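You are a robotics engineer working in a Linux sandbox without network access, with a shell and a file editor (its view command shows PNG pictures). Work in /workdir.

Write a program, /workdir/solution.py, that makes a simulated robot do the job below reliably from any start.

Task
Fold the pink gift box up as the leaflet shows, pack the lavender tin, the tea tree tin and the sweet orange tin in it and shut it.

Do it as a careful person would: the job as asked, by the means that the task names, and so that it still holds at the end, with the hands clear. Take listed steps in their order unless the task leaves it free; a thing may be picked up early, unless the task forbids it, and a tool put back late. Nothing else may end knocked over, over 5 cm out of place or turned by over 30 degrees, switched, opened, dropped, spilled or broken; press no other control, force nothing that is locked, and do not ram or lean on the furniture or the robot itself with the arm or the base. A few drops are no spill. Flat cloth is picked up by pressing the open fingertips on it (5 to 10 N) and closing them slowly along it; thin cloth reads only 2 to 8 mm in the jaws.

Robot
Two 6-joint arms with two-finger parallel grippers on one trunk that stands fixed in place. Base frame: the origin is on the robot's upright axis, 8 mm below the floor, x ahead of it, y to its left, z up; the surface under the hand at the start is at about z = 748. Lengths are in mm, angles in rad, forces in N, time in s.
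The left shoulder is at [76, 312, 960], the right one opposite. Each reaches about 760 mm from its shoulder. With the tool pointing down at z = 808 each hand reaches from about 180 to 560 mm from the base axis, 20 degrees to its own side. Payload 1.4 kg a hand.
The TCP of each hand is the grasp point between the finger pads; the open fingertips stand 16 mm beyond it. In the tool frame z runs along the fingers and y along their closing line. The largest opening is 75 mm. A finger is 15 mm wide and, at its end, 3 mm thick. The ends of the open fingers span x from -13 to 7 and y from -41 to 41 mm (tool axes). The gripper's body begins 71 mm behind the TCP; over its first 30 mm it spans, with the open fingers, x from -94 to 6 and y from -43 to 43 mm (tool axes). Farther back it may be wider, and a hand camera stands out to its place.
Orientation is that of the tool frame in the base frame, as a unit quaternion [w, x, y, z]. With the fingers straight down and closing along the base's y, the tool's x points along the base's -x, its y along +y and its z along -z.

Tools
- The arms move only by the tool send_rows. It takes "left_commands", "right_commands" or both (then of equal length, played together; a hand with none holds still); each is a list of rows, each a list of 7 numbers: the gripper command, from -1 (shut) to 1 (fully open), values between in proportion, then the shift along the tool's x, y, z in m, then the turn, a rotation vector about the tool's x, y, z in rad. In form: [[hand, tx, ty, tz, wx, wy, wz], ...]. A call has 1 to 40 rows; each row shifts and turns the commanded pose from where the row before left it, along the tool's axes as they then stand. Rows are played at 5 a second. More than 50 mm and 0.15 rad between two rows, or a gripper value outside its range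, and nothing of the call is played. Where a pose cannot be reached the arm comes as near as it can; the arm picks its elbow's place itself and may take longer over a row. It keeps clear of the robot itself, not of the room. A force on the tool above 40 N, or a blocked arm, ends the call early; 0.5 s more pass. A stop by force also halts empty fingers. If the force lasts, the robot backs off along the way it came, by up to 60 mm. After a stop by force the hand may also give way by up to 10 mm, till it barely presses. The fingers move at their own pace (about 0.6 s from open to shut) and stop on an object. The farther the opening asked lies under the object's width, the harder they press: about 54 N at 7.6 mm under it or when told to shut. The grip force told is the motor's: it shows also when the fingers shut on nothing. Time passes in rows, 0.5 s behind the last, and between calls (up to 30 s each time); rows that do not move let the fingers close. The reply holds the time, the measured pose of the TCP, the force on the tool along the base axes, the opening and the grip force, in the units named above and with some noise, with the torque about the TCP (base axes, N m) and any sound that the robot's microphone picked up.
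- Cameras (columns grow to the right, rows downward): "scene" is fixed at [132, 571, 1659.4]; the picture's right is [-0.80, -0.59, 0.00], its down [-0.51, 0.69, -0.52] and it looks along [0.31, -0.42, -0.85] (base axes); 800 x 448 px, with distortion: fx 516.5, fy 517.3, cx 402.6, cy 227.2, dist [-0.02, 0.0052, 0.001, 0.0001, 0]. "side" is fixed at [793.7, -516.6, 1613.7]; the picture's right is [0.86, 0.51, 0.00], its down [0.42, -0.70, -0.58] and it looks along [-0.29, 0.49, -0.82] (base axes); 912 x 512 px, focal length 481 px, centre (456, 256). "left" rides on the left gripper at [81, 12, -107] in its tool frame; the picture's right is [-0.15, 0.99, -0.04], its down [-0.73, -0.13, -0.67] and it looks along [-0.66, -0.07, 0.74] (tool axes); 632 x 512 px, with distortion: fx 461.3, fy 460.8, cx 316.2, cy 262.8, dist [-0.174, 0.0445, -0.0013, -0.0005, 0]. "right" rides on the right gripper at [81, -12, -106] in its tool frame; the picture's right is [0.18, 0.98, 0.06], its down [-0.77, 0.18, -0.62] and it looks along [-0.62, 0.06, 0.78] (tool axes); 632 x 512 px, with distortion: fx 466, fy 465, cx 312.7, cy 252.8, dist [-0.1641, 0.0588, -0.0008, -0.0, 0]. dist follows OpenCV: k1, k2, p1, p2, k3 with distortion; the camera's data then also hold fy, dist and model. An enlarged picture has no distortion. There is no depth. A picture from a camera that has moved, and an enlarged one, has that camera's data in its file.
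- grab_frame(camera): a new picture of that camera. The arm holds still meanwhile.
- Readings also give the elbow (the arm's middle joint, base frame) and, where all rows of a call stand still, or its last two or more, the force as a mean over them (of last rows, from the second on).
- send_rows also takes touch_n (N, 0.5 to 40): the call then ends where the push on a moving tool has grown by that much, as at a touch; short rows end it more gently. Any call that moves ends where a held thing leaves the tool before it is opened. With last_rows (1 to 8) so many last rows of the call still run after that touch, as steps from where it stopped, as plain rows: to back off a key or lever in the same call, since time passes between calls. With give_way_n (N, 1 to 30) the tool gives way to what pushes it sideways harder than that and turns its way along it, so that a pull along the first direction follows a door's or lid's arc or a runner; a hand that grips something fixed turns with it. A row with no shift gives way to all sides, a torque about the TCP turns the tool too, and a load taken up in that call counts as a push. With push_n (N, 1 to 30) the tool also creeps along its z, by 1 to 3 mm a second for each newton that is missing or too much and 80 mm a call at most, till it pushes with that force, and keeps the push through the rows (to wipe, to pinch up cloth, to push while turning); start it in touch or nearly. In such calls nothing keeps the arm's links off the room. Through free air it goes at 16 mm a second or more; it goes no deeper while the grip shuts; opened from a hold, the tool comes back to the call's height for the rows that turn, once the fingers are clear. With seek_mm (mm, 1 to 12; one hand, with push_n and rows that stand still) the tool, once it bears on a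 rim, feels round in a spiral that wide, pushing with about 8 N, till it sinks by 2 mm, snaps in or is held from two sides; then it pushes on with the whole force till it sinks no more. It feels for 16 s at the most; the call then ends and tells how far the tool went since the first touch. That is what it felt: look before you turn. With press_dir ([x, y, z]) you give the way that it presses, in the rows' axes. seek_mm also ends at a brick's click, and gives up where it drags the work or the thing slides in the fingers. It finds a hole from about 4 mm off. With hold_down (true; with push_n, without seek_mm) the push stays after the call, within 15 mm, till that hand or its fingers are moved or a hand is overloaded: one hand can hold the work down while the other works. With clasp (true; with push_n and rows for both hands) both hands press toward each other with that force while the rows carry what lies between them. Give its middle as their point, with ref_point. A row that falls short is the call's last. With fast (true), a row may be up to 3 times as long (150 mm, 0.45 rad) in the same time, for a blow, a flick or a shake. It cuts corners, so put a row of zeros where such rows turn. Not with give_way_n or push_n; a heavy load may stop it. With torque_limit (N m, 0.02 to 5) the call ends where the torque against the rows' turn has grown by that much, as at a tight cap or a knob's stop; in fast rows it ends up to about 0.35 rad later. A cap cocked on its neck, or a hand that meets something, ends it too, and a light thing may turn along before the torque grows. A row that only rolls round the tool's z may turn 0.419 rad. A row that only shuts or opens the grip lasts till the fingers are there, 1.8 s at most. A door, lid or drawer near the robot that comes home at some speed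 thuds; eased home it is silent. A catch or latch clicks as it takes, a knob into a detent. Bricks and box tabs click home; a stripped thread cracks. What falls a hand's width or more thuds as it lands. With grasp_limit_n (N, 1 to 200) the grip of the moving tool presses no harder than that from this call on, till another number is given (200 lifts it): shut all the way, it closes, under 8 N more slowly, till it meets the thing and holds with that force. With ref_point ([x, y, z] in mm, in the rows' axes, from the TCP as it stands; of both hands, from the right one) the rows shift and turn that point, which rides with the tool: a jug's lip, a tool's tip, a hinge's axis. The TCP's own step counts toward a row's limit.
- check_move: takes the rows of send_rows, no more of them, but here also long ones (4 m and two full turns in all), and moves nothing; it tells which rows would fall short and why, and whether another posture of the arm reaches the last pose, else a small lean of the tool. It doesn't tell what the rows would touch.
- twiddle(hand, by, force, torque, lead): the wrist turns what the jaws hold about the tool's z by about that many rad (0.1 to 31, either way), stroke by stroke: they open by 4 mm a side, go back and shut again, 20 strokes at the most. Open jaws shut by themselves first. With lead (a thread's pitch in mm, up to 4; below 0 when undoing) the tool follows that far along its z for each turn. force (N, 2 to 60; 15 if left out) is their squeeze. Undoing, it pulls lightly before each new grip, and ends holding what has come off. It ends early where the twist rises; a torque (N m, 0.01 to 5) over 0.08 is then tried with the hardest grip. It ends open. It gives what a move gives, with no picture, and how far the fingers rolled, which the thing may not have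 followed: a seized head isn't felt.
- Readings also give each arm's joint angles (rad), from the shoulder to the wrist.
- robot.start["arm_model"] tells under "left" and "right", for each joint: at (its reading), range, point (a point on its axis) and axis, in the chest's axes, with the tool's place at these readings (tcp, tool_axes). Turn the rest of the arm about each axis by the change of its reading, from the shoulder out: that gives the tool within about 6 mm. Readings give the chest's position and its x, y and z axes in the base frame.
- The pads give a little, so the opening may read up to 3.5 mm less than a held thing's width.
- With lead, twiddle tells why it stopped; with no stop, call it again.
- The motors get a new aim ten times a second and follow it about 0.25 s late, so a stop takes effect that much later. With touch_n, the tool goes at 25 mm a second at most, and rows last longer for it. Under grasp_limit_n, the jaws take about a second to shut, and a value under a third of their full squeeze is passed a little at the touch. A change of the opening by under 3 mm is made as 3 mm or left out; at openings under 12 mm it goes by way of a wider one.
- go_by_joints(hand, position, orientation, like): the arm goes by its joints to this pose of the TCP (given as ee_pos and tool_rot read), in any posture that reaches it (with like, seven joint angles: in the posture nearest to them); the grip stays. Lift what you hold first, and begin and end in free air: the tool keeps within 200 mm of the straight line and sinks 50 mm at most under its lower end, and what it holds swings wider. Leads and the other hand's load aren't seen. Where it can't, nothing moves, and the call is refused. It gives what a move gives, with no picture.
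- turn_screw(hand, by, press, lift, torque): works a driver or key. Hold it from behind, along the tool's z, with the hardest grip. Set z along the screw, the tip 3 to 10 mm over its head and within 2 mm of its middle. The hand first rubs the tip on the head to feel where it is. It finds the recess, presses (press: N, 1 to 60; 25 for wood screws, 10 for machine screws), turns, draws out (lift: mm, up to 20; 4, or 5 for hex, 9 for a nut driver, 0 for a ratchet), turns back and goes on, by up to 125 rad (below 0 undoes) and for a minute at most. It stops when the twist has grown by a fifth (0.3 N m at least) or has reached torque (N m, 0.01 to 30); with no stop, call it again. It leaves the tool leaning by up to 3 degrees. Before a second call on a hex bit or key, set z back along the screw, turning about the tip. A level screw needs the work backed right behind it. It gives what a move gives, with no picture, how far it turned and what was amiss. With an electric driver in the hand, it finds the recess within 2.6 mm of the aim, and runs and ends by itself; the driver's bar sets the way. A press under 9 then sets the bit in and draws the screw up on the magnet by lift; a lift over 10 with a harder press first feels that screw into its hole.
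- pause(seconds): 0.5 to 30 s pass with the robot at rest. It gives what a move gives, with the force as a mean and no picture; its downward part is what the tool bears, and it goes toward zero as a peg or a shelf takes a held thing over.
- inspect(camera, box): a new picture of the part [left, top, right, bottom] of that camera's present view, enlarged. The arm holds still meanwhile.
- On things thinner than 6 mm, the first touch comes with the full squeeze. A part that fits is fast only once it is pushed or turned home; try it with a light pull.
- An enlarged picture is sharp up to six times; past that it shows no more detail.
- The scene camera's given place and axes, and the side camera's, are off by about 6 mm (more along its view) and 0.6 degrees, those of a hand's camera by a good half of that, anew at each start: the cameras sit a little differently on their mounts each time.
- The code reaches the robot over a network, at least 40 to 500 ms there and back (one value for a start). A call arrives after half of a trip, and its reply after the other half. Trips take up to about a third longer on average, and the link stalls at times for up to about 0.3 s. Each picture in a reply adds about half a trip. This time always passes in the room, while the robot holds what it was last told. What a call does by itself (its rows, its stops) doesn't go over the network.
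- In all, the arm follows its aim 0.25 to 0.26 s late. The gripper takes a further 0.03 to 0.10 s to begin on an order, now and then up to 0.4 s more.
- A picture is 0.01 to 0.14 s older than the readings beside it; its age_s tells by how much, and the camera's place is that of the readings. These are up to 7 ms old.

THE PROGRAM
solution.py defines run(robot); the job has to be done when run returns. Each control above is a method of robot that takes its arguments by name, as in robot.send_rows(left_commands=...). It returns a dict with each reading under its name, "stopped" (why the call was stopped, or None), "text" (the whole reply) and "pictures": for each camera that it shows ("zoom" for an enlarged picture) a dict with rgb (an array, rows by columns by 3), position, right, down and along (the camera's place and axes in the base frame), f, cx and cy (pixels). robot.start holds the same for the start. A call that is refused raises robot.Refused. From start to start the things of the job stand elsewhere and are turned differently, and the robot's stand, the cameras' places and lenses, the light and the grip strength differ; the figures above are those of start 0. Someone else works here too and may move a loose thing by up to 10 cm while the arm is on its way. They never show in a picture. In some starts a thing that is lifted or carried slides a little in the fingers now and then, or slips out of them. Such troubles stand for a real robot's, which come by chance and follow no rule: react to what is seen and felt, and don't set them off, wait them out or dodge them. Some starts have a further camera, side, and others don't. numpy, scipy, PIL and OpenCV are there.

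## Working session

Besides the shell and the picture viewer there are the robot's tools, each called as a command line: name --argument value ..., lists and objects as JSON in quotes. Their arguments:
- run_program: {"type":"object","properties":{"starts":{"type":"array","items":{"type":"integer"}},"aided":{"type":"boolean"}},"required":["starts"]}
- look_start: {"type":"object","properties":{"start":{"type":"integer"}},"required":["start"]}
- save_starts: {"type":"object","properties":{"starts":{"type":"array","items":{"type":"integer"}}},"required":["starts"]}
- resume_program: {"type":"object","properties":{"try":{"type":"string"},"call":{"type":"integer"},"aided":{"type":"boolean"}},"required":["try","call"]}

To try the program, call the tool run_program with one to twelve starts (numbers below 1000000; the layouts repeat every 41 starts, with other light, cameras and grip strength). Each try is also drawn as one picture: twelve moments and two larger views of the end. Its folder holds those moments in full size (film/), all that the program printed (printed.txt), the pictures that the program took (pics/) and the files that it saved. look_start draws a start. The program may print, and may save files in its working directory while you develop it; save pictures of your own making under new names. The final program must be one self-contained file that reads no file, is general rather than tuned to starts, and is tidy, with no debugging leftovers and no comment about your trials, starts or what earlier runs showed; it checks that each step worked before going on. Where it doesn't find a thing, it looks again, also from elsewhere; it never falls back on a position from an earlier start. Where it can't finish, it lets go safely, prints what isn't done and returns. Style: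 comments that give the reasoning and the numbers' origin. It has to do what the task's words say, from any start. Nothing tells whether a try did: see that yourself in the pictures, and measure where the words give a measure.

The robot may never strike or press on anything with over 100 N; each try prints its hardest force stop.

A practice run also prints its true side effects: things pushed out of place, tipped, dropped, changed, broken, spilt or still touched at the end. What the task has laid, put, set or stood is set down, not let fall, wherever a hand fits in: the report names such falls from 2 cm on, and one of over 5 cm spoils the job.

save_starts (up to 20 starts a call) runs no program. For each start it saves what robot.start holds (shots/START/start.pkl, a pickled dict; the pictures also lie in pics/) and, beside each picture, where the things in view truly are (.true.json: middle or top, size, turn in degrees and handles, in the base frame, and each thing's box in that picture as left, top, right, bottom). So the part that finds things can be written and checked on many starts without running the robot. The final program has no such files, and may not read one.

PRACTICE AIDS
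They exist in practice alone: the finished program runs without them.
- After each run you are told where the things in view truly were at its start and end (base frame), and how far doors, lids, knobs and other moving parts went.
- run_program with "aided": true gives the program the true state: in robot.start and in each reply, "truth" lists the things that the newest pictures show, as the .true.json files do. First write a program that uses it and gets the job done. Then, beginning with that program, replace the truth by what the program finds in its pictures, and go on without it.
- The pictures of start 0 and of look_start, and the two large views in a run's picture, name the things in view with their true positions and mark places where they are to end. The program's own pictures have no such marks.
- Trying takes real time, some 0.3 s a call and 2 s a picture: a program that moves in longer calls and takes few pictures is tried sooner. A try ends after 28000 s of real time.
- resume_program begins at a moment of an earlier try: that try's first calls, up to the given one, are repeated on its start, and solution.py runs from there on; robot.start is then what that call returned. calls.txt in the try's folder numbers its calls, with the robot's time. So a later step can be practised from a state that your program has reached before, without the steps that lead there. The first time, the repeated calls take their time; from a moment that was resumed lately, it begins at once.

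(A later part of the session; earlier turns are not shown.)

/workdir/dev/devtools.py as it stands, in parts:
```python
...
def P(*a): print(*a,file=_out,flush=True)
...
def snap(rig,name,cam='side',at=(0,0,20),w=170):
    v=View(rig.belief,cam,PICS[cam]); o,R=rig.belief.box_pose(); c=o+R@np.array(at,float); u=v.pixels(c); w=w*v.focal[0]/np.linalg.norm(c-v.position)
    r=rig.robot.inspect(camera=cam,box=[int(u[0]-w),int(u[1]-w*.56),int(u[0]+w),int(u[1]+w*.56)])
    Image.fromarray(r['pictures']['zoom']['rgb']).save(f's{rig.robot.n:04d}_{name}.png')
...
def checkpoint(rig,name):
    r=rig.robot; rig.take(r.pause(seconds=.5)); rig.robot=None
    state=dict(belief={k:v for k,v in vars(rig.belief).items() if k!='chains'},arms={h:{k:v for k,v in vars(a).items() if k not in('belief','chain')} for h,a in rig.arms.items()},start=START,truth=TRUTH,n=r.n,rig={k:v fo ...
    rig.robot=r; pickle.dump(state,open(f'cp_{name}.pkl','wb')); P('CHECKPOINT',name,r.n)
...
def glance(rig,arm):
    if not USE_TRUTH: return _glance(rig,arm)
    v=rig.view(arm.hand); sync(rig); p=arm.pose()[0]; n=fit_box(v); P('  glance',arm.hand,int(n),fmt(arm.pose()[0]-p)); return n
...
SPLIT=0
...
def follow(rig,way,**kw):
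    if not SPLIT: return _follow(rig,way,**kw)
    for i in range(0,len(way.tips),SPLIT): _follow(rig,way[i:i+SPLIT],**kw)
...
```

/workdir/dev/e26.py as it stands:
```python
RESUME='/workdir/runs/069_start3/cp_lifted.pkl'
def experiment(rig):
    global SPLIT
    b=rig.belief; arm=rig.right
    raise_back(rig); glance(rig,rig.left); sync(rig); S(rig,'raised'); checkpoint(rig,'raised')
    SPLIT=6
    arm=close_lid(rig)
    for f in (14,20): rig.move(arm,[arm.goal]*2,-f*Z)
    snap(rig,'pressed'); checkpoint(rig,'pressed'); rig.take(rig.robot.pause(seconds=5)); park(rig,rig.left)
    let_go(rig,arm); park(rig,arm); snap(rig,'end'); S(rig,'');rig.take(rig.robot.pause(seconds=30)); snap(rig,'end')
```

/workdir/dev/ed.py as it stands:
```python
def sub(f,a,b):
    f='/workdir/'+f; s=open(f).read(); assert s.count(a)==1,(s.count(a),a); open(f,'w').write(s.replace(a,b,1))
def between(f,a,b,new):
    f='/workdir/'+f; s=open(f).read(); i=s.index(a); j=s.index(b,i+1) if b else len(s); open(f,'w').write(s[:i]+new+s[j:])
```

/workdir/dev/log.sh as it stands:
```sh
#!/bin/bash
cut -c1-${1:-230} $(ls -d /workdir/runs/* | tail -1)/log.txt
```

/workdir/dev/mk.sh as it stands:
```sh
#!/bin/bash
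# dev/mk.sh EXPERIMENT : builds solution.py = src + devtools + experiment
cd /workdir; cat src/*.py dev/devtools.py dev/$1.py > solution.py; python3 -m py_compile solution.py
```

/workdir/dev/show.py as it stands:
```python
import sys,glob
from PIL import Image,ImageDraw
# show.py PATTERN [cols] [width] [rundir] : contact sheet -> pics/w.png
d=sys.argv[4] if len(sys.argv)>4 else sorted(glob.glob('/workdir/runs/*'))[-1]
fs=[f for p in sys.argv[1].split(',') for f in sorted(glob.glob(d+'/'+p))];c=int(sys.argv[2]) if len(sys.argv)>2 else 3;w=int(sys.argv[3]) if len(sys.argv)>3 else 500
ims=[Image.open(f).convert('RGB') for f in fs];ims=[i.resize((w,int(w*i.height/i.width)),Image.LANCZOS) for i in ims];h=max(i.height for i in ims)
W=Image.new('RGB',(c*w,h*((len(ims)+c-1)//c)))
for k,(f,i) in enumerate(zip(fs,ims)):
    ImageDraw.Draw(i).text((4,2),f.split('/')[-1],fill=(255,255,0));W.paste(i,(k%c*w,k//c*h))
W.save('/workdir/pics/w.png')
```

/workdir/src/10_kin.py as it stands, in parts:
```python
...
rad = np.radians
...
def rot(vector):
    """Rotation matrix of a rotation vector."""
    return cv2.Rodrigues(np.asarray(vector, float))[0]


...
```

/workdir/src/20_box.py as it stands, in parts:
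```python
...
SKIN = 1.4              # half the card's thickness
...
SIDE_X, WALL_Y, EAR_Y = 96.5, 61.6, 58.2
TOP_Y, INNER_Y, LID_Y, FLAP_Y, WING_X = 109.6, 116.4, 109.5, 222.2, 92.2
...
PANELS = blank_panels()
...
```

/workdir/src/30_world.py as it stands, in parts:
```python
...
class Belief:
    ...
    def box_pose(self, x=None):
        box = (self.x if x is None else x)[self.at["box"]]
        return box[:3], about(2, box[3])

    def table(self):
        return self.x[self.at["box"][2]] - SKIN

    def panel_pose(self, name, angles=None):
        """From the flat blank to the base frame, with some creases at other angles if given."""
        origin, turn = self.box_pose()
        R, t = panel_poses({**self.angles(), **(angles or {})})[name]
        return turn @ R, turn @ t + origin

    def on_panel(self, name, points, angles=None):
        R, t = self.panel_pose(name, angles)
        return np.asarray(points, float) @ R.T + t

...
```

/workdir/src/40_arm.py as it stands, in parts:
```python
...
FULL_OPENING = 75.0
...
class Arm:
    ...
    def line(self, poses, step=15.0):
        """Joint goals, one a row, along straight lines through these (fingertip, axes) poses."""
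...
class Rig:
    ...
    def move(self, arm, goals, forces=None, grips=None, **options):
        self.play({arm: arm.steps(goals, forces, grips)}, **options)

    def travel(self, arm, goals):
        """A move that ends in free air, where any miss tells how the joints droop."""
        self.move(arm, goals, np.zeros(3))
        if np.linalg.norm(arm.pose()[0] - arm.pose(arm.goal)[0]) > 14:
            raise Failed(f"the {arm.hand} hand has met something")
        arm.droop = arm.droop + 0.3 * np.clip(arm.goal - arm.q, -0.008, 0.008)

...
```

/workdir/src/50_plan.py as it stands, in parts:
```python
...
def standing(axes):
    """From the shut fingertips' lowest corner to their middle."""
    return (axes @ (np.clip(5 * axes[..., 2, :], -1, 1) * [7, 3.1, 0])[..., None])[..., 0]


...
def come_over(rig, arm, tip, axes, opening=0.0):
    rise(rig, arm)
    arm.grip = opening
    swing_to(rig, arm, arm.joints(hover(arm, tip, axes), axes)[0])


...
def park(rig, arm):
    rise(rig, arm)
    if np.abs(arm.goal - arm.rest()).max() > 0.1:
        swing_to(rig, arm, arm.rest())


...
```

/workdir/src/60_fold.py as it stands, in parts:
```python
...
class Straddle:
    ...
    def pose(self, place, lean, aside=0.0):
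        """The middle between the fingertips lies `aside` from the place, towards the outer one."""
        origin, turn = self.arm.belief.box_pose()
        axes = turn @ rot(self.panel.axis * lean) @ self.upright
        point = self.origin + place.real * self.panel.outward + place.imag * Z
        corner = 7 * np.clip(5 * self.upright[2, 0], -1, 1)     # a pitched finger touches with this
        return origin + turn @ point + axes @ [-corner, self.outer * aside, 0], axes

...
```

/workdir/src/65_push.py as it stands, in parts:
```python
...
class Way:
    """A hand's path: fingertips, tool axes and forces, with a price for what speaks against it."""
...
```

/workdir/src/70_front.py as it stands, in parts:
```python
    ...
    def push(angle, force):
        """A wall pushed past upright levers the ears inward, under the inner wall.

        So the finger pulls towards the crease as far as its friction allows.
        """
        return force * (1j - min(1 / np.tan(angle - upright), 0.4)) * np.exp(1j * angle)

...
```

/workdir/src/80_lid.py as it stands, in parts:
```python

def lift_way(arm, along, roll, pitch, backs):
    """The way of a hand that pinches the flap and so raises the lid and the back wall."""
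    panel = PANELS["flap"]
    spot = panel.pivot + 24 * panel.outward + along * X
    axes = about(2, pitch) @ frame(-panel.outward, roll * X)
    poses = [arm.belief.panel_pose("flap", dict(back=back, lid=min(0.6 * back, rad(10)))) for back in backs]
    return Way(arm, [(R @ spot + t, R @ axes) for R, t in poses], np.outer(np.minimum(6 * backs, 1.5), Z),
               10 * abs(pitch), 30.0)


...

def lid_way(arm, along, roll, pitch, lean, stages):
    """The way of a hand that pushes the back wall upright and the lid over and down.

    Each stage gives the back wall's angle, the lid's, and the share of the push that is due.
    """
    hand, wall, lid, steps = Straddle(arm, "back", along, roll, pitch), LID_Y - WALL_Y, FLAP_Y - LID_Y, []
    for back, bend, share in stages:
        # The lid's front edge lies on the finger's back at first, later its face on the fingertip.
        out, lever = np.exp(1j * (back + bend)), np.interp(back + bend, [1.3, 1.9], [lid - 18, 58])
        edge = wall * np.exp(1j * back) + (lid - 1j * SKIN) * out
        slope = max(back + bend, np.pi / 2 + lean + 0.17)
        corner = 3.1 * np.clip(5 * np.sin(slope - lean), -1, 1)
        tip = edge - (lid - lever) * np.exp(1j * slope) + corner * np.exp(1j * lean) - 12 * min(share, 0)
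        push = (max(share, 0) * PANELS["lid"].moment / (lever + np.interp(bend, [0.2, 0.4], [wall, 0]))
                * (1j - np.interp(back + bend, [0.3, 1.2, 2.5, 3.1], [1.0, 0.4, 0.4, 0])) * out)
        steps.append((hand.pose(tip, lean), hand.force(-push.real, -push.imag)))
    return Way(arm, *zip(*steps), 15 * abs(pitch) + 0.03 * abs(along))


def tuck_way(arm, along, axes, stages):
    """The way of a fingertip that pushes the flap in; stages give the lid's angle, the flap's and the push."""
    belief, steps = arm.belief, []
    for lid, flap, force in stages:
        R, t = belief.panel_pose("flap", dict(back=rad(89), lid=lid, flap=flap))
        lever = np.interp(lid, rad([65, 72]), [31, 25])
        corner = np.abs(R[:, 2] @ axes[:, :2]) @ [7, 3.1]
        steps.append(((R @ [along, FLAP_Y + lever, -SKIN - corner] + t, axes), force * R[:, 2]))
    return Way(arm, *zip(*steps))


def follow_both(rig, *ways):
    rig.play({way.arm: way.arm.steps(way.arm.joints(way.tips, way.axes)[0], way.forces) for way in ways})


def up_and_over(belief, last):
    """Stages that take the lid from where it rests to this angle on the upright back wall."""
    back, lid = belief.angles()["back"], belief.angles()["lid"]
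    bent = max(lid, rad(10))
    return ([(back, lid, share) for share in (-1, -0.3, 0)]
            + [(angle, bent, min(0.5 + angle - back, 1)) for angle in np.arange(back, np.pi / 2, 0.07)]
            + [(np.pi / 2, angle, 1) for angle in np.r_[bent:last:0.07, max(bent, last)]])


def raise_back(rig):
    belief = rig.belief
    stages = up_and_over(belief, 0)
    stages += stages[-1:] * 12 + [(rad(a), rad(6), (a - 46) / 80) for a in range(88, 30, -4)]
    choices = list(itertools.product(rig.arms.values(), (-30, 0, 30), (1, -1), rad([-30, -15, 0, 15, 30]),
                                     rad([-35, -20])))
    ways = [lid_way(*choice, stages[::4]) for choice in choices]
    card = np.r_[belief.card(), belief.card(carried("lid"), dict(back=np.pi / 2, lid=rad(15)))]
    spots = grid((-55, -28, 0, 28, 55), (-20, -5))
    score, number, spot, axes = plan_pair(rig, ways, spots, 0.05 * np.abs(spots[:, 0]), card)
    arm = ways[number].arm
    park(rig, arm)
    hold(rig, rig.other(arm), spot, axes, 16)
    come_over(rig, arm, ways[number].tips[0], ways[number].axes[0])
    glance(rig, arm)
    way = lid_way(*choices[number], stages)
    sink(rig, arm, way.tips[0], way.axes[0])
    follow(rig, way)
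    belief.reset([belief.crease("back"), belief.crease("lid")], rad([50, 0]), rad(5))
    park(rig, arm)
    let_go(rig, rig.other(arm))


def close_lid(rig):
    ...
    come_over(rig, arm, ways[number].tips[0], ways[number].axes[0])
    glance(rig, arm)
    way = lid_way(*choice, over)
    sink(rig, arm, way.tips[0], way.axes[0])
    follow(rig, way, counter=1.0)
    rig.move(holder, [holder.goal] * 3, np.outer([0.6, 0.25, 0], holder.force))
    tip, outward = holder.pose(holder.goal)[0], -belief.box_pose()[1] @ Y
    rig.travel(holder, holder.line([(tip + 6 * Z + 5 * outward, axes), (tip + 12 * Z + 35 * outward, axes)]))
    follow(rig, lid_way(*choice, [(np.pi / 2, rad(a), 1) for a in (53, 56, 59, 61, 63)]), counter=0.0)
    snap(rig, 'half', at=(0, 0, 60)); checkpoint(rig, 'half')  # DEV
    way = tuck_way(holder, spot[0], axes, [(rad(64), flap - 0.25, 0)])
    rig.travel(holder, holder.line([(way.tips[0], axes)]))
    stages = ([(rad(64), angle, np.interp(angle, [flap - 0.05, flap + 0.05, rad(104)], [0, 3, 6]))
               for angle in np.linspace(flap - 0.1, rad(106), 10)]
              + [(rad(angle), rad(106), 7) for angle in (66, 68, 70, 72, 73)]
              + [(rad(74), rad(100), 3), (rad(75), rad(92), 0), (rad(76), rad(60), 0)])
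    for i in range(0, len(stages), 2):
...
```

```bash
cd /workdir && dev/log.sh 170 | sed 's/s+=90 s-=90 fe+=90 fe-=90//' | grep -v glance | tail -n 44; python3 dev/show.py 's*.png' 3 500
```

```text
PLAN 21 right #85 room 60 price 0 z -0.0,-0.3,-0.9 x 1.0,0.0,0.0 hold 0.0,-5.0,1.4 z -0.2,0.3,-0.9 0.3s
765 swing_to l -1.7,-2.8,115 err -1.7,2.3,1.9 F 0.0,0.0,0.0 box=[363, -123, 751],173,t0 front=90 top=79 inner=100 back=15 flap=70 s+=90 s-=89 fe+=90 fe-=90 be+=87 be-=84 
783 follow r 0.0,194,73 err 0.0,-0.1,-2.1 F 0.0,0.0,0.0 back=43 lid=1 be+=88 be-=86
792 908s == raised box=[363, -123, 751],173,t0 front=90 top=79 inner=100 back=43 lid=1 flap=70 s+=90 s-=89 fe+=90 fe-=90 be+=88 be-=86 w+=85 w-=89
CHECKPOINT raised 793
PLAN 34 right #85 room 105 price 0 z 0.0,-0.3,-0.9 x 1.0,0.0,0.0 hold 0.0,-58,50 z 0.1,0.8,-0.6 0.2s
811 follow r 0.1,144,119 err 0.0,-3.5,2.6 F -0.0,-1.4,0.1 lid=2
813 follow r -3.3,80,130 err -3.3,-5.3,1.9 F -0.0,-2.2,-0.7 back=80 lid=4
815 follow r -0.6,49,102 err -0.7,1.2,-1.5 F 0.0,-2.9,-2.4 back=90 lid=14 be-=90
817 follow r 0.2,32,87 err 0.2,5.5,-4.2 F -0.0,-2.3,-4.6 lid=38 be+=90
819 follow r 0.5,27,81 err 0.5,5.9,-4.5 F 0.0,-1.6,-4.9 lid=47 w+=87
821 close_lid l 3.1,-55,55 err 1.0,0.9,0.6 F 0.0,0.0,0.0 
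823 close_lid l 2.4,-89,66 err 0.3,1.1,-1.1 F 0.0,0.0,0.0 
825 follow r 0.5,20,69 err 0.4,7.5,-5.9 F -0.0,-0.9,-4.9 box=[363, -122, 751],173,t0 lid=64 w+=88
CHECKPOINT half 827
829 close_lid l 0.4,-68,88 err 0.4,-0.6,0.3 F 0.0,0.0,0.0 lid=65
831 follow_both l -2.8,-63,81 err -2.8,-0.0,0.6 F -0.0,0.6,-0.7 lid=68
833 follow_both l -3.0,-58,75 err -3.0,1.0,-1.5 F -0.0,2.7,-2.2 flap=77
835 follow_both l -1.9,-54,70 err -1.9,1.1,-3.5 F 0.0,3.8,-2.2 box=[362, -126, 751],174,t0 lid=70 flap=80
837 follow_both l -1.9,-52,69 err -1.9,-0.8,-2.3 F -0.0,5.0,-1.8 lid=71 flap=83
839 follow_both l -1.6,-51,68 err -1.6,-3.1,-1.4 F 0.0,5.9,-1.1 back=87 lid=74 flap=80 be+=89 be-=89
841 follow_both l -0.8,-50,67 err -0.8,-0.8,2.8 F 0.0,6.9,-0.9 back=86 lid=75 flap=78
843 follow_both l -0.2,-49,67 err -0.2,1.1,6.7 F -0.0,7.0,-0.4 back=85 lid=76 flap=77
845 follow_both l -0.1,-51,65 err -0.1,2.4,8.9 F -0.0,3.0,-0.4 back=86 lid=77 flap=75
847 follow_both l 4.7,-64,61 err 4.7,2.0,-0.5 F 0.0,0.0,0.0 box=[362, -124, 751],174,t0 back=91 lid=83 flap=47 be+=90 be-=90
850 follow r 0.9,14,54 err 0.9,11,-0.0 F 0.0,-0.5,-10 lid=85 flap=35
852 follow r 0.6,14,53 err 0.6,12,5.1 F -0.0,0.4,-10 lid=86 flap=30
854  r 0.5,14,53 err 0.5,12,4.8 F 0.0,0.0,-14 back=90 lid=87 flap=17
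856  r 1.7,14,52 err 1.7,12,3.8 F 0.0,0.0,-20 back=91 flap=13
CHECKPOINT pressed 858
861 rise l 2.3,-65,179 err 2.4,1.0,1.6 F 0.0,0.0,0.0 flap=12 w-=88
865 let_go r 0.3,6.7,53 err 0.3,4.3,5.1 F 0.0,0.0,0.0 box=[364, -117, 751],174,t0 back=90 lid=86 flap=29
867 rise r 1.1,4.9,177 err 1.0,2.5,-0.3 F 0.0,0.0,0.0 box=[367, -79, 751],174,t0 back=52 lid=52 flap=31 be+=88 be-=87 w+=85
870 974s ==  box=[367, -79, 751],174,t0 front=90 top=79 inner=100 back=52 lid=52 flap=31 s+=90 s-=89 fe+=90 fe-=90 be+=88 be-=87 w+=85 w-=88
872 1004s == end box=[367, -79, 751],174,t0 front=90 top=79 inner=100 back=52 lid=52 flap=31 s+=90 s-=89 fe+=90 fe-=90 be+=88 be-=87 w+=85 w-=88
```

```bash
cd /workdir
python3 - <<'E'
import sys; sys.path.insert(0,'dev')
from ed import *
sub('src/80_lid.py','''push = (max(share, 0) * PANELS["lid"].moment / (lever + np.interp(bend, [0.2, 0.4], [wall, 0]))
                * (1j - np.interp(back + bend, [0.3, 1.2, 2.5, 3.1], [1.0, 0.4, 0.4, 0])) * out)''',
'''push = (max(share, 0) * np.interp(bend, [0.2, 0.4], [PANELS["back"].moment / (lever + wall), LID_MOMENT / lever])
                * (1j - np.interp(back + bend, [0.3, 1.2], [1.0, 0.35])) * out)''')
sub('src/80_lid.py','''def lift_way''','''LID_MOMENT = 210.0      # N mm


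def lift_way''')
between('src/80_lid.py','def tuck_way','def follow_both','''def tuck_way(arm, along, axes, stages):
    """The way of a fingertip that pushes the flap in; stages give the lid's angle, the flap's and the push."""
    belief, steps = arm.belief, []
    for lid, flap, force in stages:
        R, t = belief.panel_pose("flap", dict(back=rad(89), lid=lid, flap=flap))
        corner = axes @ (np.clip(3 * R[:, 2] @ axes, -1, 1) * [7, 3.1, 0])
        tip = R @ [along, FLAP_Y + 29, -SKIN] + t - corner
        tip[2] = max(tip[2], belief.table() + TOP_Y - WALL_Y + 6 + standing(axes)[2])
        # Square to the flap, the push would drive the lid down; friction lets it point higher.
        steps.append(((tip, axes), force * (R[:, 2] - np.interp(flap, rad([85, 106]), [0.45, 0.15]) * R[:, 1])))
    return Way(arm, *zip(*steps))


def lid_under(arm):
    """The lid's angle, told by the fingertip that presses on it."""
    tip, axes = arm.pose()
    R, t = arm.belief.panel_pose("lid", dict(back=np.pi / 2, lid=0))
    _, out, up = (tip - standing(axes) - t) @ R - PANELS["lid"].pivot
    return np.arctan2(up, out) + SKIN / np.hypot(up, out)


def lid_arc(arm, turns, moments):
    """The way of the hand on the lid as it turns that much farther."""
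    belief = arm.belief
    (tip, axes), goal = arm.pose(), arm.pose(arm.goal)
    hinge, axis = belief.on_panel("back", PANELS["lid"].pivot, dict(back=np.pi / 2)), belief.box_pose()[1] @ X
    lever = np.cross(np.cross(axis, tip - standing(axes) - hinge), axis)
    levers = np.array([rot(axis * turn) @ lever for turn in turns])
    return Way(arm, [(goal[0] + turned - lever, goal[1]) for turned in levers],
               np.outer(moments / np.linalg.norm(levers[:, :2], axis=1), -Z))


''')
between('src/80_lid.py','''    follow(rig, lid_way(*choice, [(np.pi / 2, rad(a), 1)''',None,'''    for share in (0.6, 0.9):
        follow_both(rig, lid_arc(arm, np.linspace(0, share * (rad(60) - lid_under(arm)), 3), 0.7 * LID_MOMENT))
        P(np.degrees(lid_under(arm)))  # DEV
    snap(rig, 'half', at=(0, 0, 60)); checkpoint(rig, 'half')  # DEV
    lid = lid_under(arm)
    rig.travel(holder, holder.line([(tuck_way(holder, spot[0], axes, [(lid, flap - 0.25, 0)]).tips[0], axes)]))
    stages = ([(lid, angle, np.interp(angle, [flap - 0.05, flap + 0.05, rad(104)], [0, 3, 6]))
               for angle in np.linspace(flap - 0.1, rad(108), 10)]
              + [(angle, rad(108), 6) for angle in np.linspace(lid, rad(73), 7)]
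              + [(rad(74), rad(100), 3), (rad(75), rad(92), 0), (rad(76), rad(60), 0)])
    lids = np.array(stages)[:, 0]
    ways = tuck_way(holder, spot[0], axes, stages), lid_arc(arm, lids - lid, np.interp(lids, rad([68, 73]), [0.8, 2]) * LID_MOMENT)
    for i in range(0, len(stages), 2):
        follow_both(rig, *[way[i:i + 2] for way in ways])
    snap(rig, 'tucked', at=(0, 0, 60))  # DEV
    follow(rig, lid_arc(arm, np.linspace(0, rad(93) - lid_under(arm), 12), 2.5 * LID_MOMENT), counter=0)
    return arm
''')
sub('dev/e26.py',"069_start3/cp_lifted","070_start3/cp_raised")
between('dev/e26.py',"    raise_back","    SPLIT=6","")
E
dev/mk.sh e26
```

```text
(no output)
```

resume_program --try "070_start3" --call 793 --aided true

```text
start 3: the program ran to its end; ended at 1007 s after 83 calls; force stops 0; side effects: none; picture: runs/071_start3/film.png
truly, at the start (base frame, mm): pink gift box middle [377.0, -166.0, 751.0], turned 171.0 degrees; lavender tin middle [368.0, 188.0, 763.0], turned 4.0 degrees; pink gift box inside top [376.0, -168.0, 752.0], turned 171.0 degrees; tea tree tin middle [371.0, 263.0, 763.0], turned -170.0 degrees; sweet orange tin middle [359.0, 119.0, 763.0], turned 153.0 degrees; tin tray middle [370.0, 193.0, 755.0], turned -16.0 degrees; pink gift box right side middle [258.0, -147.0, 751.0], turned to 0.0 degrees (shut 90.0, open 0.0); pink gift box right front ear middle [272.0, -61.0, 751.0], turned to -0.0 degrees (shut 90.0, open 0.0); pink gift box front wall middle [390.0, -81.0, 751.0], turned to -0.0 degrees (shut 90.0, open 0.0); pink gift box wall top middle [395.0, -54.0, 751.0], turned to -0.0 degrees (shut 90.0, open 0.0); pink gift box inner wall middle [399.0, -28.0, 751.0], turned to -0.0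 degrees (shut 90.0, open 0.0); pink gift box right back ear middle [244.0, -231.0, 751.0], turned to 0.0 degrees (shut 90.0, open 0.0); pink gift box back wall middle [363.0, -251.0, 751.0], turned to -0.0 degrees (shut 90.0, open 0.0); pink gift box left side middle [496.0, -185.0, 751.0], turned to 0.0 degrees (shut 90.0, open 0.0); pink gift box left front ear middle [510.0, -99.0, 751.0], turned to -0.0 degrees (shut 90.0, open 0.0); pink gift box right lid wing middle [241.0, -315.0, 751.0], turned to 0.0 degrees (shut 90.0, open 0.0)
truly, at the end (base frame, mm): pink gift box middle [370.0, -66.0, 751.0], turned 173.0 degrees; lavender tin middle [368.0, 188.0, 763.0], turned 4.0 degrees; pink gift box inside top [370.0, -68.0, 752.0], turned 173.0 degrees; tea tree tin middle [371.0, 263.0, 763.0], turned -170.0 degrees; sweet orange tin middle [359.0, 119.0, 763.0], turned 153.0 degrees; pink gift box lid flap middle [364.0, -115.0, 912.0], turned to 31.2 degrees (shut 90.0, open 0.0); pink gift box lid middle [361.0, -143.0, 844.0], turned to 52.1 degrees (shut 90.0, open 0.0); pink gift box right lid wing middle [270.0, -114.0, 842.0], turned to 85.3 degrees (shut 90.0, open 0.0); tin tray middle [370.0, 193.0, 755.0], turned -16.0 degrees; pink gift box left lid wing middle [455.0, -137.0, 842.0], turned to 88.6 degrees (shut 90.0, open 0.0); pink gift box back wall middle [361.0, -142.0, 770.0], turned to 52.0 degrees (shut 90.0, open 0.0); pink gift box right back ear middle [294.0, -116.0, 775.0], turned to 88.1 degrees (shut 90.0, open 0.0); pink gift box left back ear middle [432.0, -134.0, 775.0], turned to 86.6 degrees (shut 90.0, open 0.0); pink gift box right side middle [274.0, -54.0, 775.0], turned to 90.1 degrees (shut 90.0, open 0.0); pink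 gift box left side middle [466.0, -78.0, 775.0], turned to 89.3 degrees (shut 90.0, open 0.0); purple washcloth middle [665.0, -346.0, 777.0], its own corners [[676.0, -340.0, 760.0], [764.0, -330.0, 768.0], [774.0, -310.0, 776.0], [570.0, -265.0, 777.0]], 25% lying open
truly, parts that move: pink gift box right side turns from 90 (shut) to 0 (open) degrees: 0 at the start, 0 to 90.1 on the way, 90.1 at the end; pink gift box right front ear turns from 90 (shut) to 0 (open) degrees: -0 at the start, -0 to 89.8 on the way, 89.6 at the end; pink gift box front wall turns from 90 (shut) to 0 (open) degrees: -0 at the start, -0 to 90.3 on the way, 89.5 at the end; pink gift box wall top turns from 90 (shut) to 0 (open) degrees: -0 at the start, -0 to 79.3 on the way, 79.3 at the end; pink gift box inner wall turns from 90 (shut) to 0 (open) degrees: -0 at the start, -0 to 99.8 on the way, 99.7 at the end; pink gift box right back ear turns from 90 (shut) to 0 (open) degrees: 0 at the start, 0 to 92.4 on the way, 88.1 at the end; pink gift box back wall turns from 90 (shut) to 0 (open) degrees: -0 at the start, -0 to 90.6 on the way, 52 at the end; pink gift box left side turns from 90 (shut) to 0 (open) degrees: 0 at the start, 0 to 89.4 on the way, 89.3 at the end
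```

```bash
cd /workdir && dev/log.sh 170 | sed 's/s+=90 s-=90 fe+=90 fe-=90//' | grep -v glance | tail -n 44; python3 dev/show.py 's*.png' 3 500
```

```text
PLAN 34 right #85 room 105 price 0 z 0.0,-0.3,-0.9 x 1.0,0.0,0.0 hold 0.0,-58,50 z 0.1,0.8,-0.6 0.2s
795 swing_to l -0.3,-57,177 err -0.3,1.0,-1.1 F 0.0,0.0,0.0 box=[363, -123, 751],173,t0 front=90 top=79 inner=100 back=43 lid=1 flap=70 s+=90 s-=89 fe+=90 fe-=90 be+=88 b
811 follow r 0.1,143,119 err 0.1,-4.5,2.6 F -0.0,-1.4,0.1 lid=2
813 follow r -2.7,80,130 err -2.7,-5.6,2.2 F -0.0,-2.3,-0.6 back=80 lid=4
815 follow r -1.0,48,103 err -1.0,0.4,-0.7 F -0.0,-2.7,-2.1 back=90 lid=14 be-=90
817 follow r 0.5,33,87 err 0.5,6.5,-3.7 F 0.0,-1.8,-3.4 lid=36 be+=90
819 follow r 0.7,27,82 err 0.7,6.2,-3.1 F 0.0,-1.4,-3.6 lid=46 w+=87
821 close_lid l 3.2,-55,55 err 1.2,0.5,0.4 F 0.0,0.0,0.0 
823 close_lid l 2.2,-90,65 err 0.2,0.9,-1.6 F 0.0,0.0,0.0 
825 follow_both r 0.7,25,75 err 0.7,8.7,-4.8 F 0.0,0.0,-4.0 lid=54 w+=88
53.93199067611375
827 follow_both r 0.6,23,71 err 0.6,8.7,-5.3 F 0.0,0.0,-4.1 lid=60
59.97112269155255
CHECKPOINT half 829
831 close_lid l 3.3,-59,101 err -0.2,-1.8,0.3 F 0.0,0.0,0.0 
833 follow_both l 0.7,-55,93 err -2.0,0.7,0.1 F 0.0,1.0,-0.5 lid=61
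835 follow_both l 1.0,-51,89 err -0.8,3.1,2.0 F 0.0,3.7,-1.2 flap=82
837 follow_both l 0.7,-48,85 err -0.1,3.4,3.1 F 0.0,4.8,-0.9 back=88 lid=65 flap=87 be-=89
839 follow_both l 0.2,-45,81 err 0.4,3.4,3.5 F 0.0,5.6,-0.8 box=[364, -124, 751],173,t0 back=84 lid=70 flap=89 be+=89
841 follow_both l -2.2,-39,82 err -1.0,6.0,7.7 F -0.0,6.0,-0.5 box=[363, -129, 751],173,t0 back=85 lid=73 flap=88
843 follow_both l -0.7,-39,77 err 0.9,7.6,7.6 F -0.0,6.1,-0.2 box=[362, -131, 751],173,t0 lid=74 flap=86
845 follow_both l -0.2,-38,77 err 2.2,10,16 F 0.0,6.1,0.2 
847 follow_both l -0.1,-38,77 err 3.0,12,18 F -0.0,6.0,0.7 
849 follow_both l 2.3,-44,71 err 4.6,10,12 F 0.0,3.1,0.3 
851 follow_both l 5.2,-65,61 err 3.1,1.9,1.2 F 0.0,0.0,0.0 
854 follow r -0.3,27,66 err -0.4,21,8.7 F 0.0,0.0,-15 front=89
856 follow r -0.1,18,53 err -0.2,14,5.3 F 0.0,0.0,-14 box=[362, -130, 751],173,t0 front=90 back=91 lid=87 flap=14 be+=92 be-=92
858  r -0.1,18,53 err -0.2,14,5.3 F 0.0,0.0,-14 
860  r 1.7,19,52 err 1.6,14,4.7 F 0.0,0.0,-20 flap=13
CHECKPOINT pressed 862
865 rise l 2.4,-64,181 err 0.4,2.2,3.2 F 0.0,0.0,0.0 flap=12
869 let_go r 0.1,9.1,53 err -0.0,4.6,5.9 F 0.0,0.0,0.0 box=[364, -120, 751],173,t0 back=90 lid=86 flap=29 be+=90 be-=90
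871 rise r -0.5,5.9,177 err -0.6,1.3,-0.8 F 0.0,0.0,0.0 box=[370, -66, 751],173,t0 back=52 lid=52 flap=31 be+=88 be-=87 w+=85
874 976s ==  box=[370, -66, 751],173,t0 front=90 top=79 inner=100 back=52 lid=52 flap=31 s+=90 s-=89 fe+=90 fe-=90 be+=88 be-=87 w+=85 w-=89
876 1007s == end box=[370, -66, 751],173,t0 front=90 top=79 inner=100 back=52 lid=52 flap=31 s+=90 s-=89 fe+=90 fe-=90 be+=88 be-=87 w+=85 w-=89
```

```bash
cd /workdir
python3 - <<'E'
import sys; sys.path.insert(0,'dev')
from ed import *
sub('src/80_lid.py','def lid_way(arm, along, roll, pitch, lean, stages):','def lid_way(arm, along, roll, pitch, lean, stages, opening=0.0):')
sub('src/80_lid.py','hand.pose(tip, lean)','hand.pose(tip, lean, opening / 2)')
sub('src/80_lid.py','15 * abs(pitch) + 0.03 * abs(along))','15 * abs(pitch) + 0.03 * abs(along), opening)')
between('src/80_lid.py','def lid_under','def follow_both','''class LidHand:
    """An open hand with its inner finger on the half shut lid and its outer one behind the back wall."""

    def __init__(self, arm):
        self.arm, self.turn = arm, arm.belief.box_pose()[1]
        self.hinge = arm.belief.on_panel("back", PANELS["lid"].pivot, dict(back=np.pi / 2))
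        self.outer = np.sign(arm.pose()[1][:, 1] @ self.turn[:, 1])

    def lever(self):
        """From the lid's crease to the inner fingertip, in the box's axes."""
        tip, axes = self.arm.pose()
        tip = tip - axes @ [7 * np.clip(5 * axes[2, 0], -1, 1), self.outer * self.arm.opening / 2, 0]
        return (tip - self.hinge) @ self.turn

    def angle(self):
        _, back, up = self.lever()
        return np.arctan2(-back, up) + SKIN / np.hypot(back, up)

    def span(self):
        """The opening at which the outer finger touches the wall."""
        return (SKIN - self.lever()[1]) / abs(self.arm.pose()[1][:, 1] @ self.turn[:, 1])

    def way(self, angles, moments, backing=0.0):
        """The hand turns with the lid."""
        (tip, _), (goal, axes), lever = self.arm.pose(), self.arm.pose(self.arm.goal), self.lever()
        turns = [rot(self.turn[:, 0] * turn) for turn in np.asarray(angles) - self.angle()]
        down = [Z / ((turn @ self.turn @ lever) @ self.turn[:, 1]) for turn in turns]
        return Way(self.arm, [(goal + (turn - np.eye(3)) @ (tip - self.hinge), turn @ axes) for turn in turns],
                   np.reshape(moments, (-1, 1)) * down - np.reshape(backing, (-1, 1)) * self.turn[:, 1])


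''')
sub('src/80_lid.py','''                                     rad([-35, -20])))
    ways = [lid_way(*choice, over[::3]) for choice in choices]''','''                                     [rad(-40)]))
    ways = [lid_way(*choice, over[::3], FULL_OPENING) for choice in choices]''')
sub('src/80_lid.py','''    come_over(rig, arm, ways[number].tips[0], ways[number].axes[0])
    glance(rig, arm)
    way = lid_way(*choice, over)''','''    come_over(rig, arm, ways[number].tips[0], ways[number].axes[0], FULL_OPENING)
    glance(rig, arm)
    way = lid_way(*choice, over, FULL_OPENING)''')
between('src/80_lid.py','''    for share in (0.6, 0.9):''',None,'''    hand = LidHand(arm)
    for share in (0.6, 0.9):
        follow_both(rig, hand.way(hand.angle() + np.linspace(0, share * (rad(59) - hand.angle()), 3), 0.7 * LID_MOMENT))
        P(np.degrees(hand.angle()), hand.lever(), hand.span())  # DEV
    rig.move(arm, [arm.goal], None, hand.span())
    snap(rig, 'half', at=(0, 0, 60)); checkpoint(rig, 'half')  # DEV
    lid = hand.angle()
    rig.travel(holder, holder.line([(tuck_way(holder, spot[0], axes, [(lid, flap - 0.25, 0)]).tips[0], axes)]))
    stages = ([(lid, angle, np.interp(angle, [flap - 0.05, flap + 0.05, rad(104)], [0, 3, 6.5]))
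               for angle in np.linspace(flap - 0.1, rad(108), 10)]
              + [(angle, rad(108), 6.5) for angle in np.linspace(lid, rad(73), 7)]
              + [(rad(74), rad(100), 3), (rad(75), rad(92), 0), (rad(76), rad(60), 0)])
    lids, _, pushes = np.transpose(stages)
    ways = tuck_way(holder, spot[0], axes, stages), hand.way(lids, np.interp(lids, rad([68, 73]), [0.8, 2]) * LID_MOMENT, pushes)
    for i in range(0, len(stages), 2):
        follow_both(rig, *[way[i:i + 2] for way in ways])
    snap(rig, 'tucked', at=(0, 0, 60))  # DEV
    park(rig, holder)
    follow(rig, hand.way(np.linspace(hand.angle(), rad(93), 12), 2.5 * LID_MOMENT), counter=0)
    return arm
''')
E
dev/mk.sh e26
```

```text
(no output)
```

resume_program --try "070_start3" --call 793 --aided true

```text
start 3: the program ran to its end; ended at 1010 s after 85 calls; force stops 0; side effects: none; picture: runs/072_start3/film.png
truly, at the start (base frame, mm): pink gift box middle [377.0, -166.0, 751.0], turned 171.0 degrees; lavender tin middle [368.0, 188.0, 763.0], turned 4.0 degrees; pink gift box inside top [376.0, -168.0, 752.0], turned 171.0 degrees; tea tree tin middle [371.0, 263.0, 763.0], turned -170.0 degrees; sweet orange tin middle [359.0, 119.0, 763.0], turned 153.0 degrees; tin tray middle [370.0, 193.0, 755.0], turned -16.0 degrees; pink gift box right side middle [258.0, -147.0, 751.0], turned to 0.0 degrees (shut 90.0, open 0.0); pink gift box right front ear middle [272.0, -61.0, 751.0], turned to -0.0 degrees (shut 90.0, open 0.0); pink gift box front wall middle [390.0, -81.0, 751.0], turned to -0.0 degrees (shut 90.0, open 0.0); pink gift box wall top middle [395.0, -54.0, 751.0], turned to -0.0 degrees (shut 90.0, open 0.0); pink gift box inner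 wall middle [399.0, -28.0, 751.0], turned to -0.0 degrees (shut 90.0, open 0.0); pink gift box right back ear middle [244.0, -231.0, 751.0], turned to 0.0 degrees (shut 90.0, open 0.0); pink gift box back wall middle [363.0, -251.0, 751.0], turned to -0.0 degrees (shut 90.0, open 0.0); pink gift box left side middle [496.0, -185.0, 751.0], turned to 0.0 degrees (shut 90.0, open 0.0); pink gift box left front ear middle [510.0, -99.0, 751.0], turned to -0.0 degrees (shut 90.0, open 0.0); pink gift box right lid wing middle [241.0, -315.0, 751.0], turned to 0.0 degrees (shut 90.0, open 0.0)
truly, at the end (base frame, mm): pink gift box middle [363.0, -124.0, 751.0], turned 173.0 degrees; lavender tin middle [368.0, 188.0, 763.0], turned 4.0 degrees; pink gift box inside top [363.0, -126.0, 752.0], turned 173.0 degrees; tea tree tin middle [371.0, 263.0, 763.0], turned -170.0 degrees; sweet orange tin middle [359.0, 119.0, 763.0], turned 153.0 degrees; pink gift box back wall middle [356.0, -186.0, 775.0], turned to 87.6 degrees (shut 90.0, open 0.0); pink gift box right back ear middle [287.0, -174.0, 775.0], turned to 89.4 degrees (shut 90.0, open 0.0); tin tray middle [370.0, 193.0, 755.0], turned -16.0 degrees; pink gift box left back ear middle [425.0, -190.0, 775.0], turned to 89.4 degrees (shut 90.0, open 0.0); pink gift box lid middle [362.0, -131.0, 796.0], turned to 95.8 degrees (shut 90.0, open 0.0); pink gift box right lid wing middle [271.0, -118.0, 778.0], turned to 87.9 degrees (shut 90.0, open 0.0); pink gift box right side middle [267.0, -112.0, 775.0], turned to 90.1 degrees (shut 90.0, open 0.0); pink gift box left lid wing middle [454.0, -140.0, 778.0], turned to 87.8 degrees (shut 90.0, open 0.0); pink gift box left side middle [459.0, -135.0, 775.0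], turned to 89.8 degrees (shut 90.0, open 0.0); pink gift box wall top middle [370.0, -66.0, 800.0], turned to 79.2 degrees (shut 90.0, open 0.0); pink gift box lid flap middle [369.0, -74.0, 773.0], turned to 83.9 degrees (shut 90.0, open 0.0)
truly, parts that move: pink gift box right side turns from 90 (shut) to 0 (open) degrees: 0 at the start, 0 to 90.1 on the way, 90.1 at the end; pink gift box right front ear turns from 90 (shut) to 0 (open) degrees: -0 at the start, -0 to 90 on the way, 89.6 at the end; pink gift box front wall turns from 90 (shut) to 0 (open) degrees: -0 at the start, -0 to 90.5 on the way, 89.5 at the end; pink gift box wall top turns from 90 (shut) to 0 (open) degrees: -0 at the start, -0 to 79.2 on the way, 79.2 at the end; pink gift box inner wall turns from 90 (shut) to 0 (open) degrees: -0 at the start, -0 to 99.8 on the way, 99.8 at the end; pink gift box right back ear turns from 90 (shut) to 0 (open) degrees: 0 at the start, 0 to 90.1 on the way, 89.4 at the end; pink gift box back wall turns from 90 (shut) to 0 (open) degrees: -0 at the start, -0 to 90.6 on the way, 87.6 at the end; pink gift box left side turns from 90 (shut) to 0 (open) degrees: 0 at the start, 0 to 89.8 on the way, 89.8 at the end
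```

```bash
cd /workdir && dev/log.sh 170 | sed 's/s+=90 s-=90 fe+=90 fe-=90//' | grep -v glance | tail -n 44; python3 dev/show.py 's*.png' 3 500
```

```text
PLAN 34 right #42 room 65 price 0 z 0.0,-0.6,-0.8 x 1.0,0.0,0.0 hold 0.0,-58,50 z 0.1,0.8,-0.6 0.2s
795 swing_to l -0.4,-57,177 err -0.4,1.1,-0.6 F 0.0,0.0,0.0 box=[363, -123, 751],173,t0 front=90 top=79 inner=100 back=43 lid=1 flap=70 s+=90 s-=89 fe+=90 fe-=90 be+=88 b
811 follow r -0.6,166,95 err -0.6,-3.6,1.5 F -0.0,-1.4,0.1 lid=2
813 follow r -0.0,111,104 err -0.0,-2.9,1.3 F -0.0,-2.3,-0.6 back=80 lid=4
815 follow r 1.5,76,77 err 1.5,0.1,-1.6 F -0.0,-2.7,-2.1 back=91 lid=16 be+=90 be-=90
817 follow r 0.2,56,64 err 0.1,2.2,-2.1 F -0.0,-1.8,-3.4 back=90 lid=41
819 follow r 0.4,50,58 err 0.3,3.2,-3.9 F 0.0,-1.4,-3.6 lid=50 w+=88
821 close_lid l 3.5,-55,55 err 0.7,0.4,0.9 F 0.0,0.0,0.0 lid=51
823 close_lid l 3.4,-89,64 err 0.6,1.5,-1.9 F 0.0,0.0,0.0 
825 follow_both r 0.1,50,59 err 0.1,4.0,-2.6 F 0.0,0.0,-3.4 lid=54
54.19289720243176 [  0.2 -42.2  32.2] 53.21278936322083
827 follow_both r -0.0,50,58 err -0.1,4.3,-1.8 F 0.0,0.0,-3.3 lid=57
57.64445335434248 [ -0.1 -44.2  29.7] 53.07650318937866
829 close_lid r -0.0,49,59 err -0.1,3.6,-1.0 F 0.0,0.0,-3.3 open 52.4 0.7 
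CHECKPOINT half 831
833 close_lid l 1.9,-55,107 err -1.6,-0.8,-0.4 F 0.0,0.0,0.0 
835 follow_both l 1.1,-52,99 err -2.0,0.5,-0.7 F -0.0,1.0,-0.6 
837 follow_both l 1.2,-49,93 err -1.0,2.3,-0.5 F 0.0,3.8,-1.4 box=[363, -122, 751],173,t0 lid=58 flap=85
839 follow_both l 0.9,-47,91 err -0.4,2.2,2.1 F -0.0,5.0,-1.2 flap=93
841 follow_both l -2.4,-42,88 err -2.6,3.5,4.0 F 0.0,5.9,-1.2 back=86 lid=65 flap=98 be+=89 be-=89
843 follow_both l -3.8,-41,87 err -3.1,1.9,7.0 F -0.0,6.5,-0.9 back=85 lid=66 flap=103
845 follow_both l -2.9,-40,82 err -1.8,4.4,6.8 F 0.0,6.5,-0.6 lid=68 flap=110
847 follow_both l -2.7,-42,71 err -0.7,5.8,7.1 F 0.0,6.6,0.1 back=88 lid=66 flap=118 be+=90 be-=90
849 follow_both l -2.9,-43,66 err 0.0,6.5,7.4 F -0.0,6.5,0.7 back=90 lid=68 flap=126
851 follow_both l 0.3,-51,59 err 2.5,2.7,0.5 F -0.0,3.1,0.3 back=86 lid=79 flap=94 be+=89 be-=89
853 follow_both l 3.7,-66,59 err 1.6,0.5,-0.7 F 0.0,0.0,0.0 box=[363, -123, 751],173,t0 lid=82 flap=93 w-=88
858 swing_to l 112,-505,231 err -0.3,0.5,0.7 F 0.0,0.0,0.0 box=[363, -124, 751],173,t0
860 follow r -1.6,38,51 err -1.7,-3.5,-1.4 F 0.0,0.0,-11 open 52.4 0.1 back=87 lid=90 flap=90
862 follow r -1.4,37,48 err -1.5,-4.0,-0.5 F 0.0,0.0,-11 open 52.4 0.0 back=88 lid=96 flap=84 s-=90 be-=90
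864  r -1.4,37,49 err -1.5,-4.2,-0.3 F 0.0,0.0,-14 open 52.4 0.2 
866  r -1.3,37,49 err -1.4,-4.5,0.2 F 0.0,0.0,-20 open 52.4 0.0 
CHECKPOINT pressed 868
871 let_go r 0.2,41,49 err 0.1,-0.7,0.2 F 0.0,0.0,0.0 open 52.4 0.1 be-=89
876 979s ==  box=[363, -124, 751],173,t0 front=90 top=79 inner=100 back=88 lid=96 flap=84  be+=89 be-=89 w+=88 w-=88
878 1010s == end box=[363, -124, 751],173,t0 front=90 top=79 inner=100 back=88 lid=96 flap=84  be+=89 be-=89 w+=88 w-=88
```

View /workdir/pics/w.png

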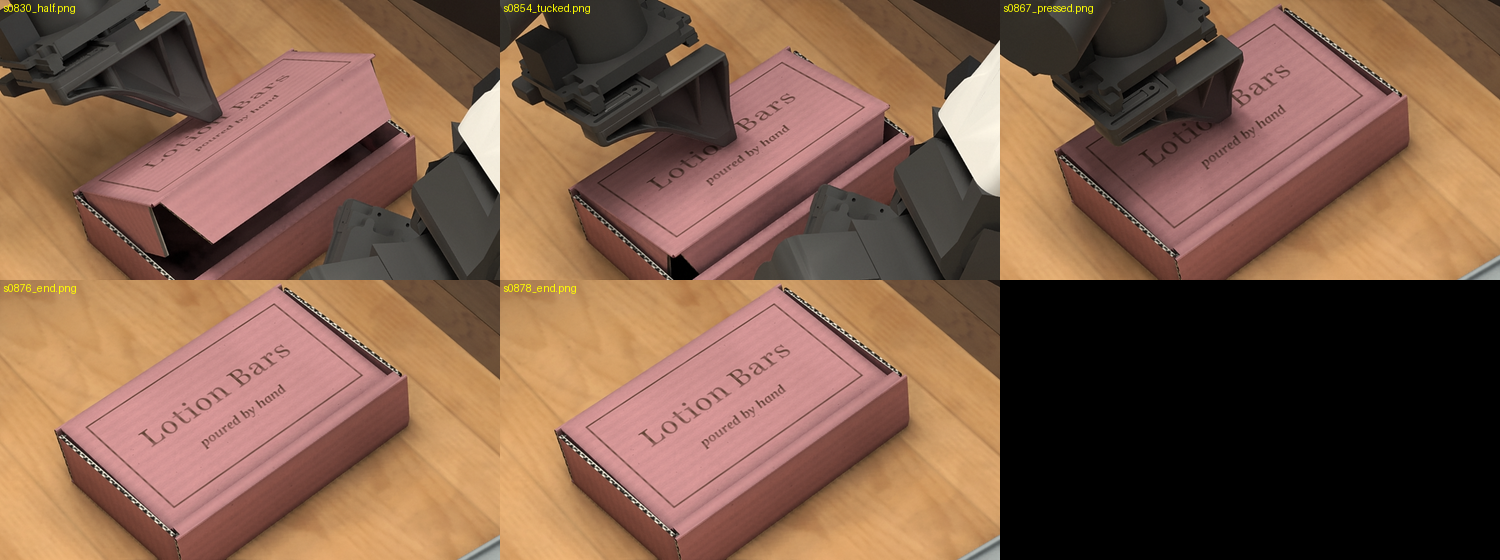

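```bash
cd /workdir
cp -r src /workdir/dev/src_072; cat shots/0/pics/*scene*.true.json | python3 -c "
import json,sys
for t in json.load(sys.stdin)['things']:
    if 'box ' not in t['name'] or 'inside' in t['name'] or t['name'].endswith('lid'): print(t)"
```

```text
{'name': 'pink gift box', 'centre': [417.0, -132.0, 750.0], 'size': [193.0, 123.0, 3.0], 'yaw': -137.0, 'tilt': 0, 'foot_top_z': [748.0, 751.0], 'box': [440, 136, 535, 187]}
{'name': 'lavender tin', 'centre': [503.0, 106.0, 762.0], 'size': [50.0, 50.0, 17.0], 'yaw': -173.0, 'tilt': 0, 'foot_top_z': [753.0, 770.0], 'box': [379, 198, 403, 222]}
{'name': 'pink gift box inside', 'top': [418.0, -133.0, 751.0], 'size': [166.0, 86.0], 'yaw': -137.0}
{'name': 'tea tree tin', 'centre': [528.0, 195.0, 762.0], 'size': [50.0, 50.0, 17.0], 'yaw': -112.0, 'tilt': 0, 'foot_top_z': [753.0, 770.0], 'box': [342, 221, 368, 246]}
{'name': 'sweet orange tin', 'centre': [489.0, 283.0, 762.0], 'size': [50.0, 50.0, 17.0], 'yaw': -107.0, 'tilt': 0, 'foot_top_z': [753.0, 770.0]}
```

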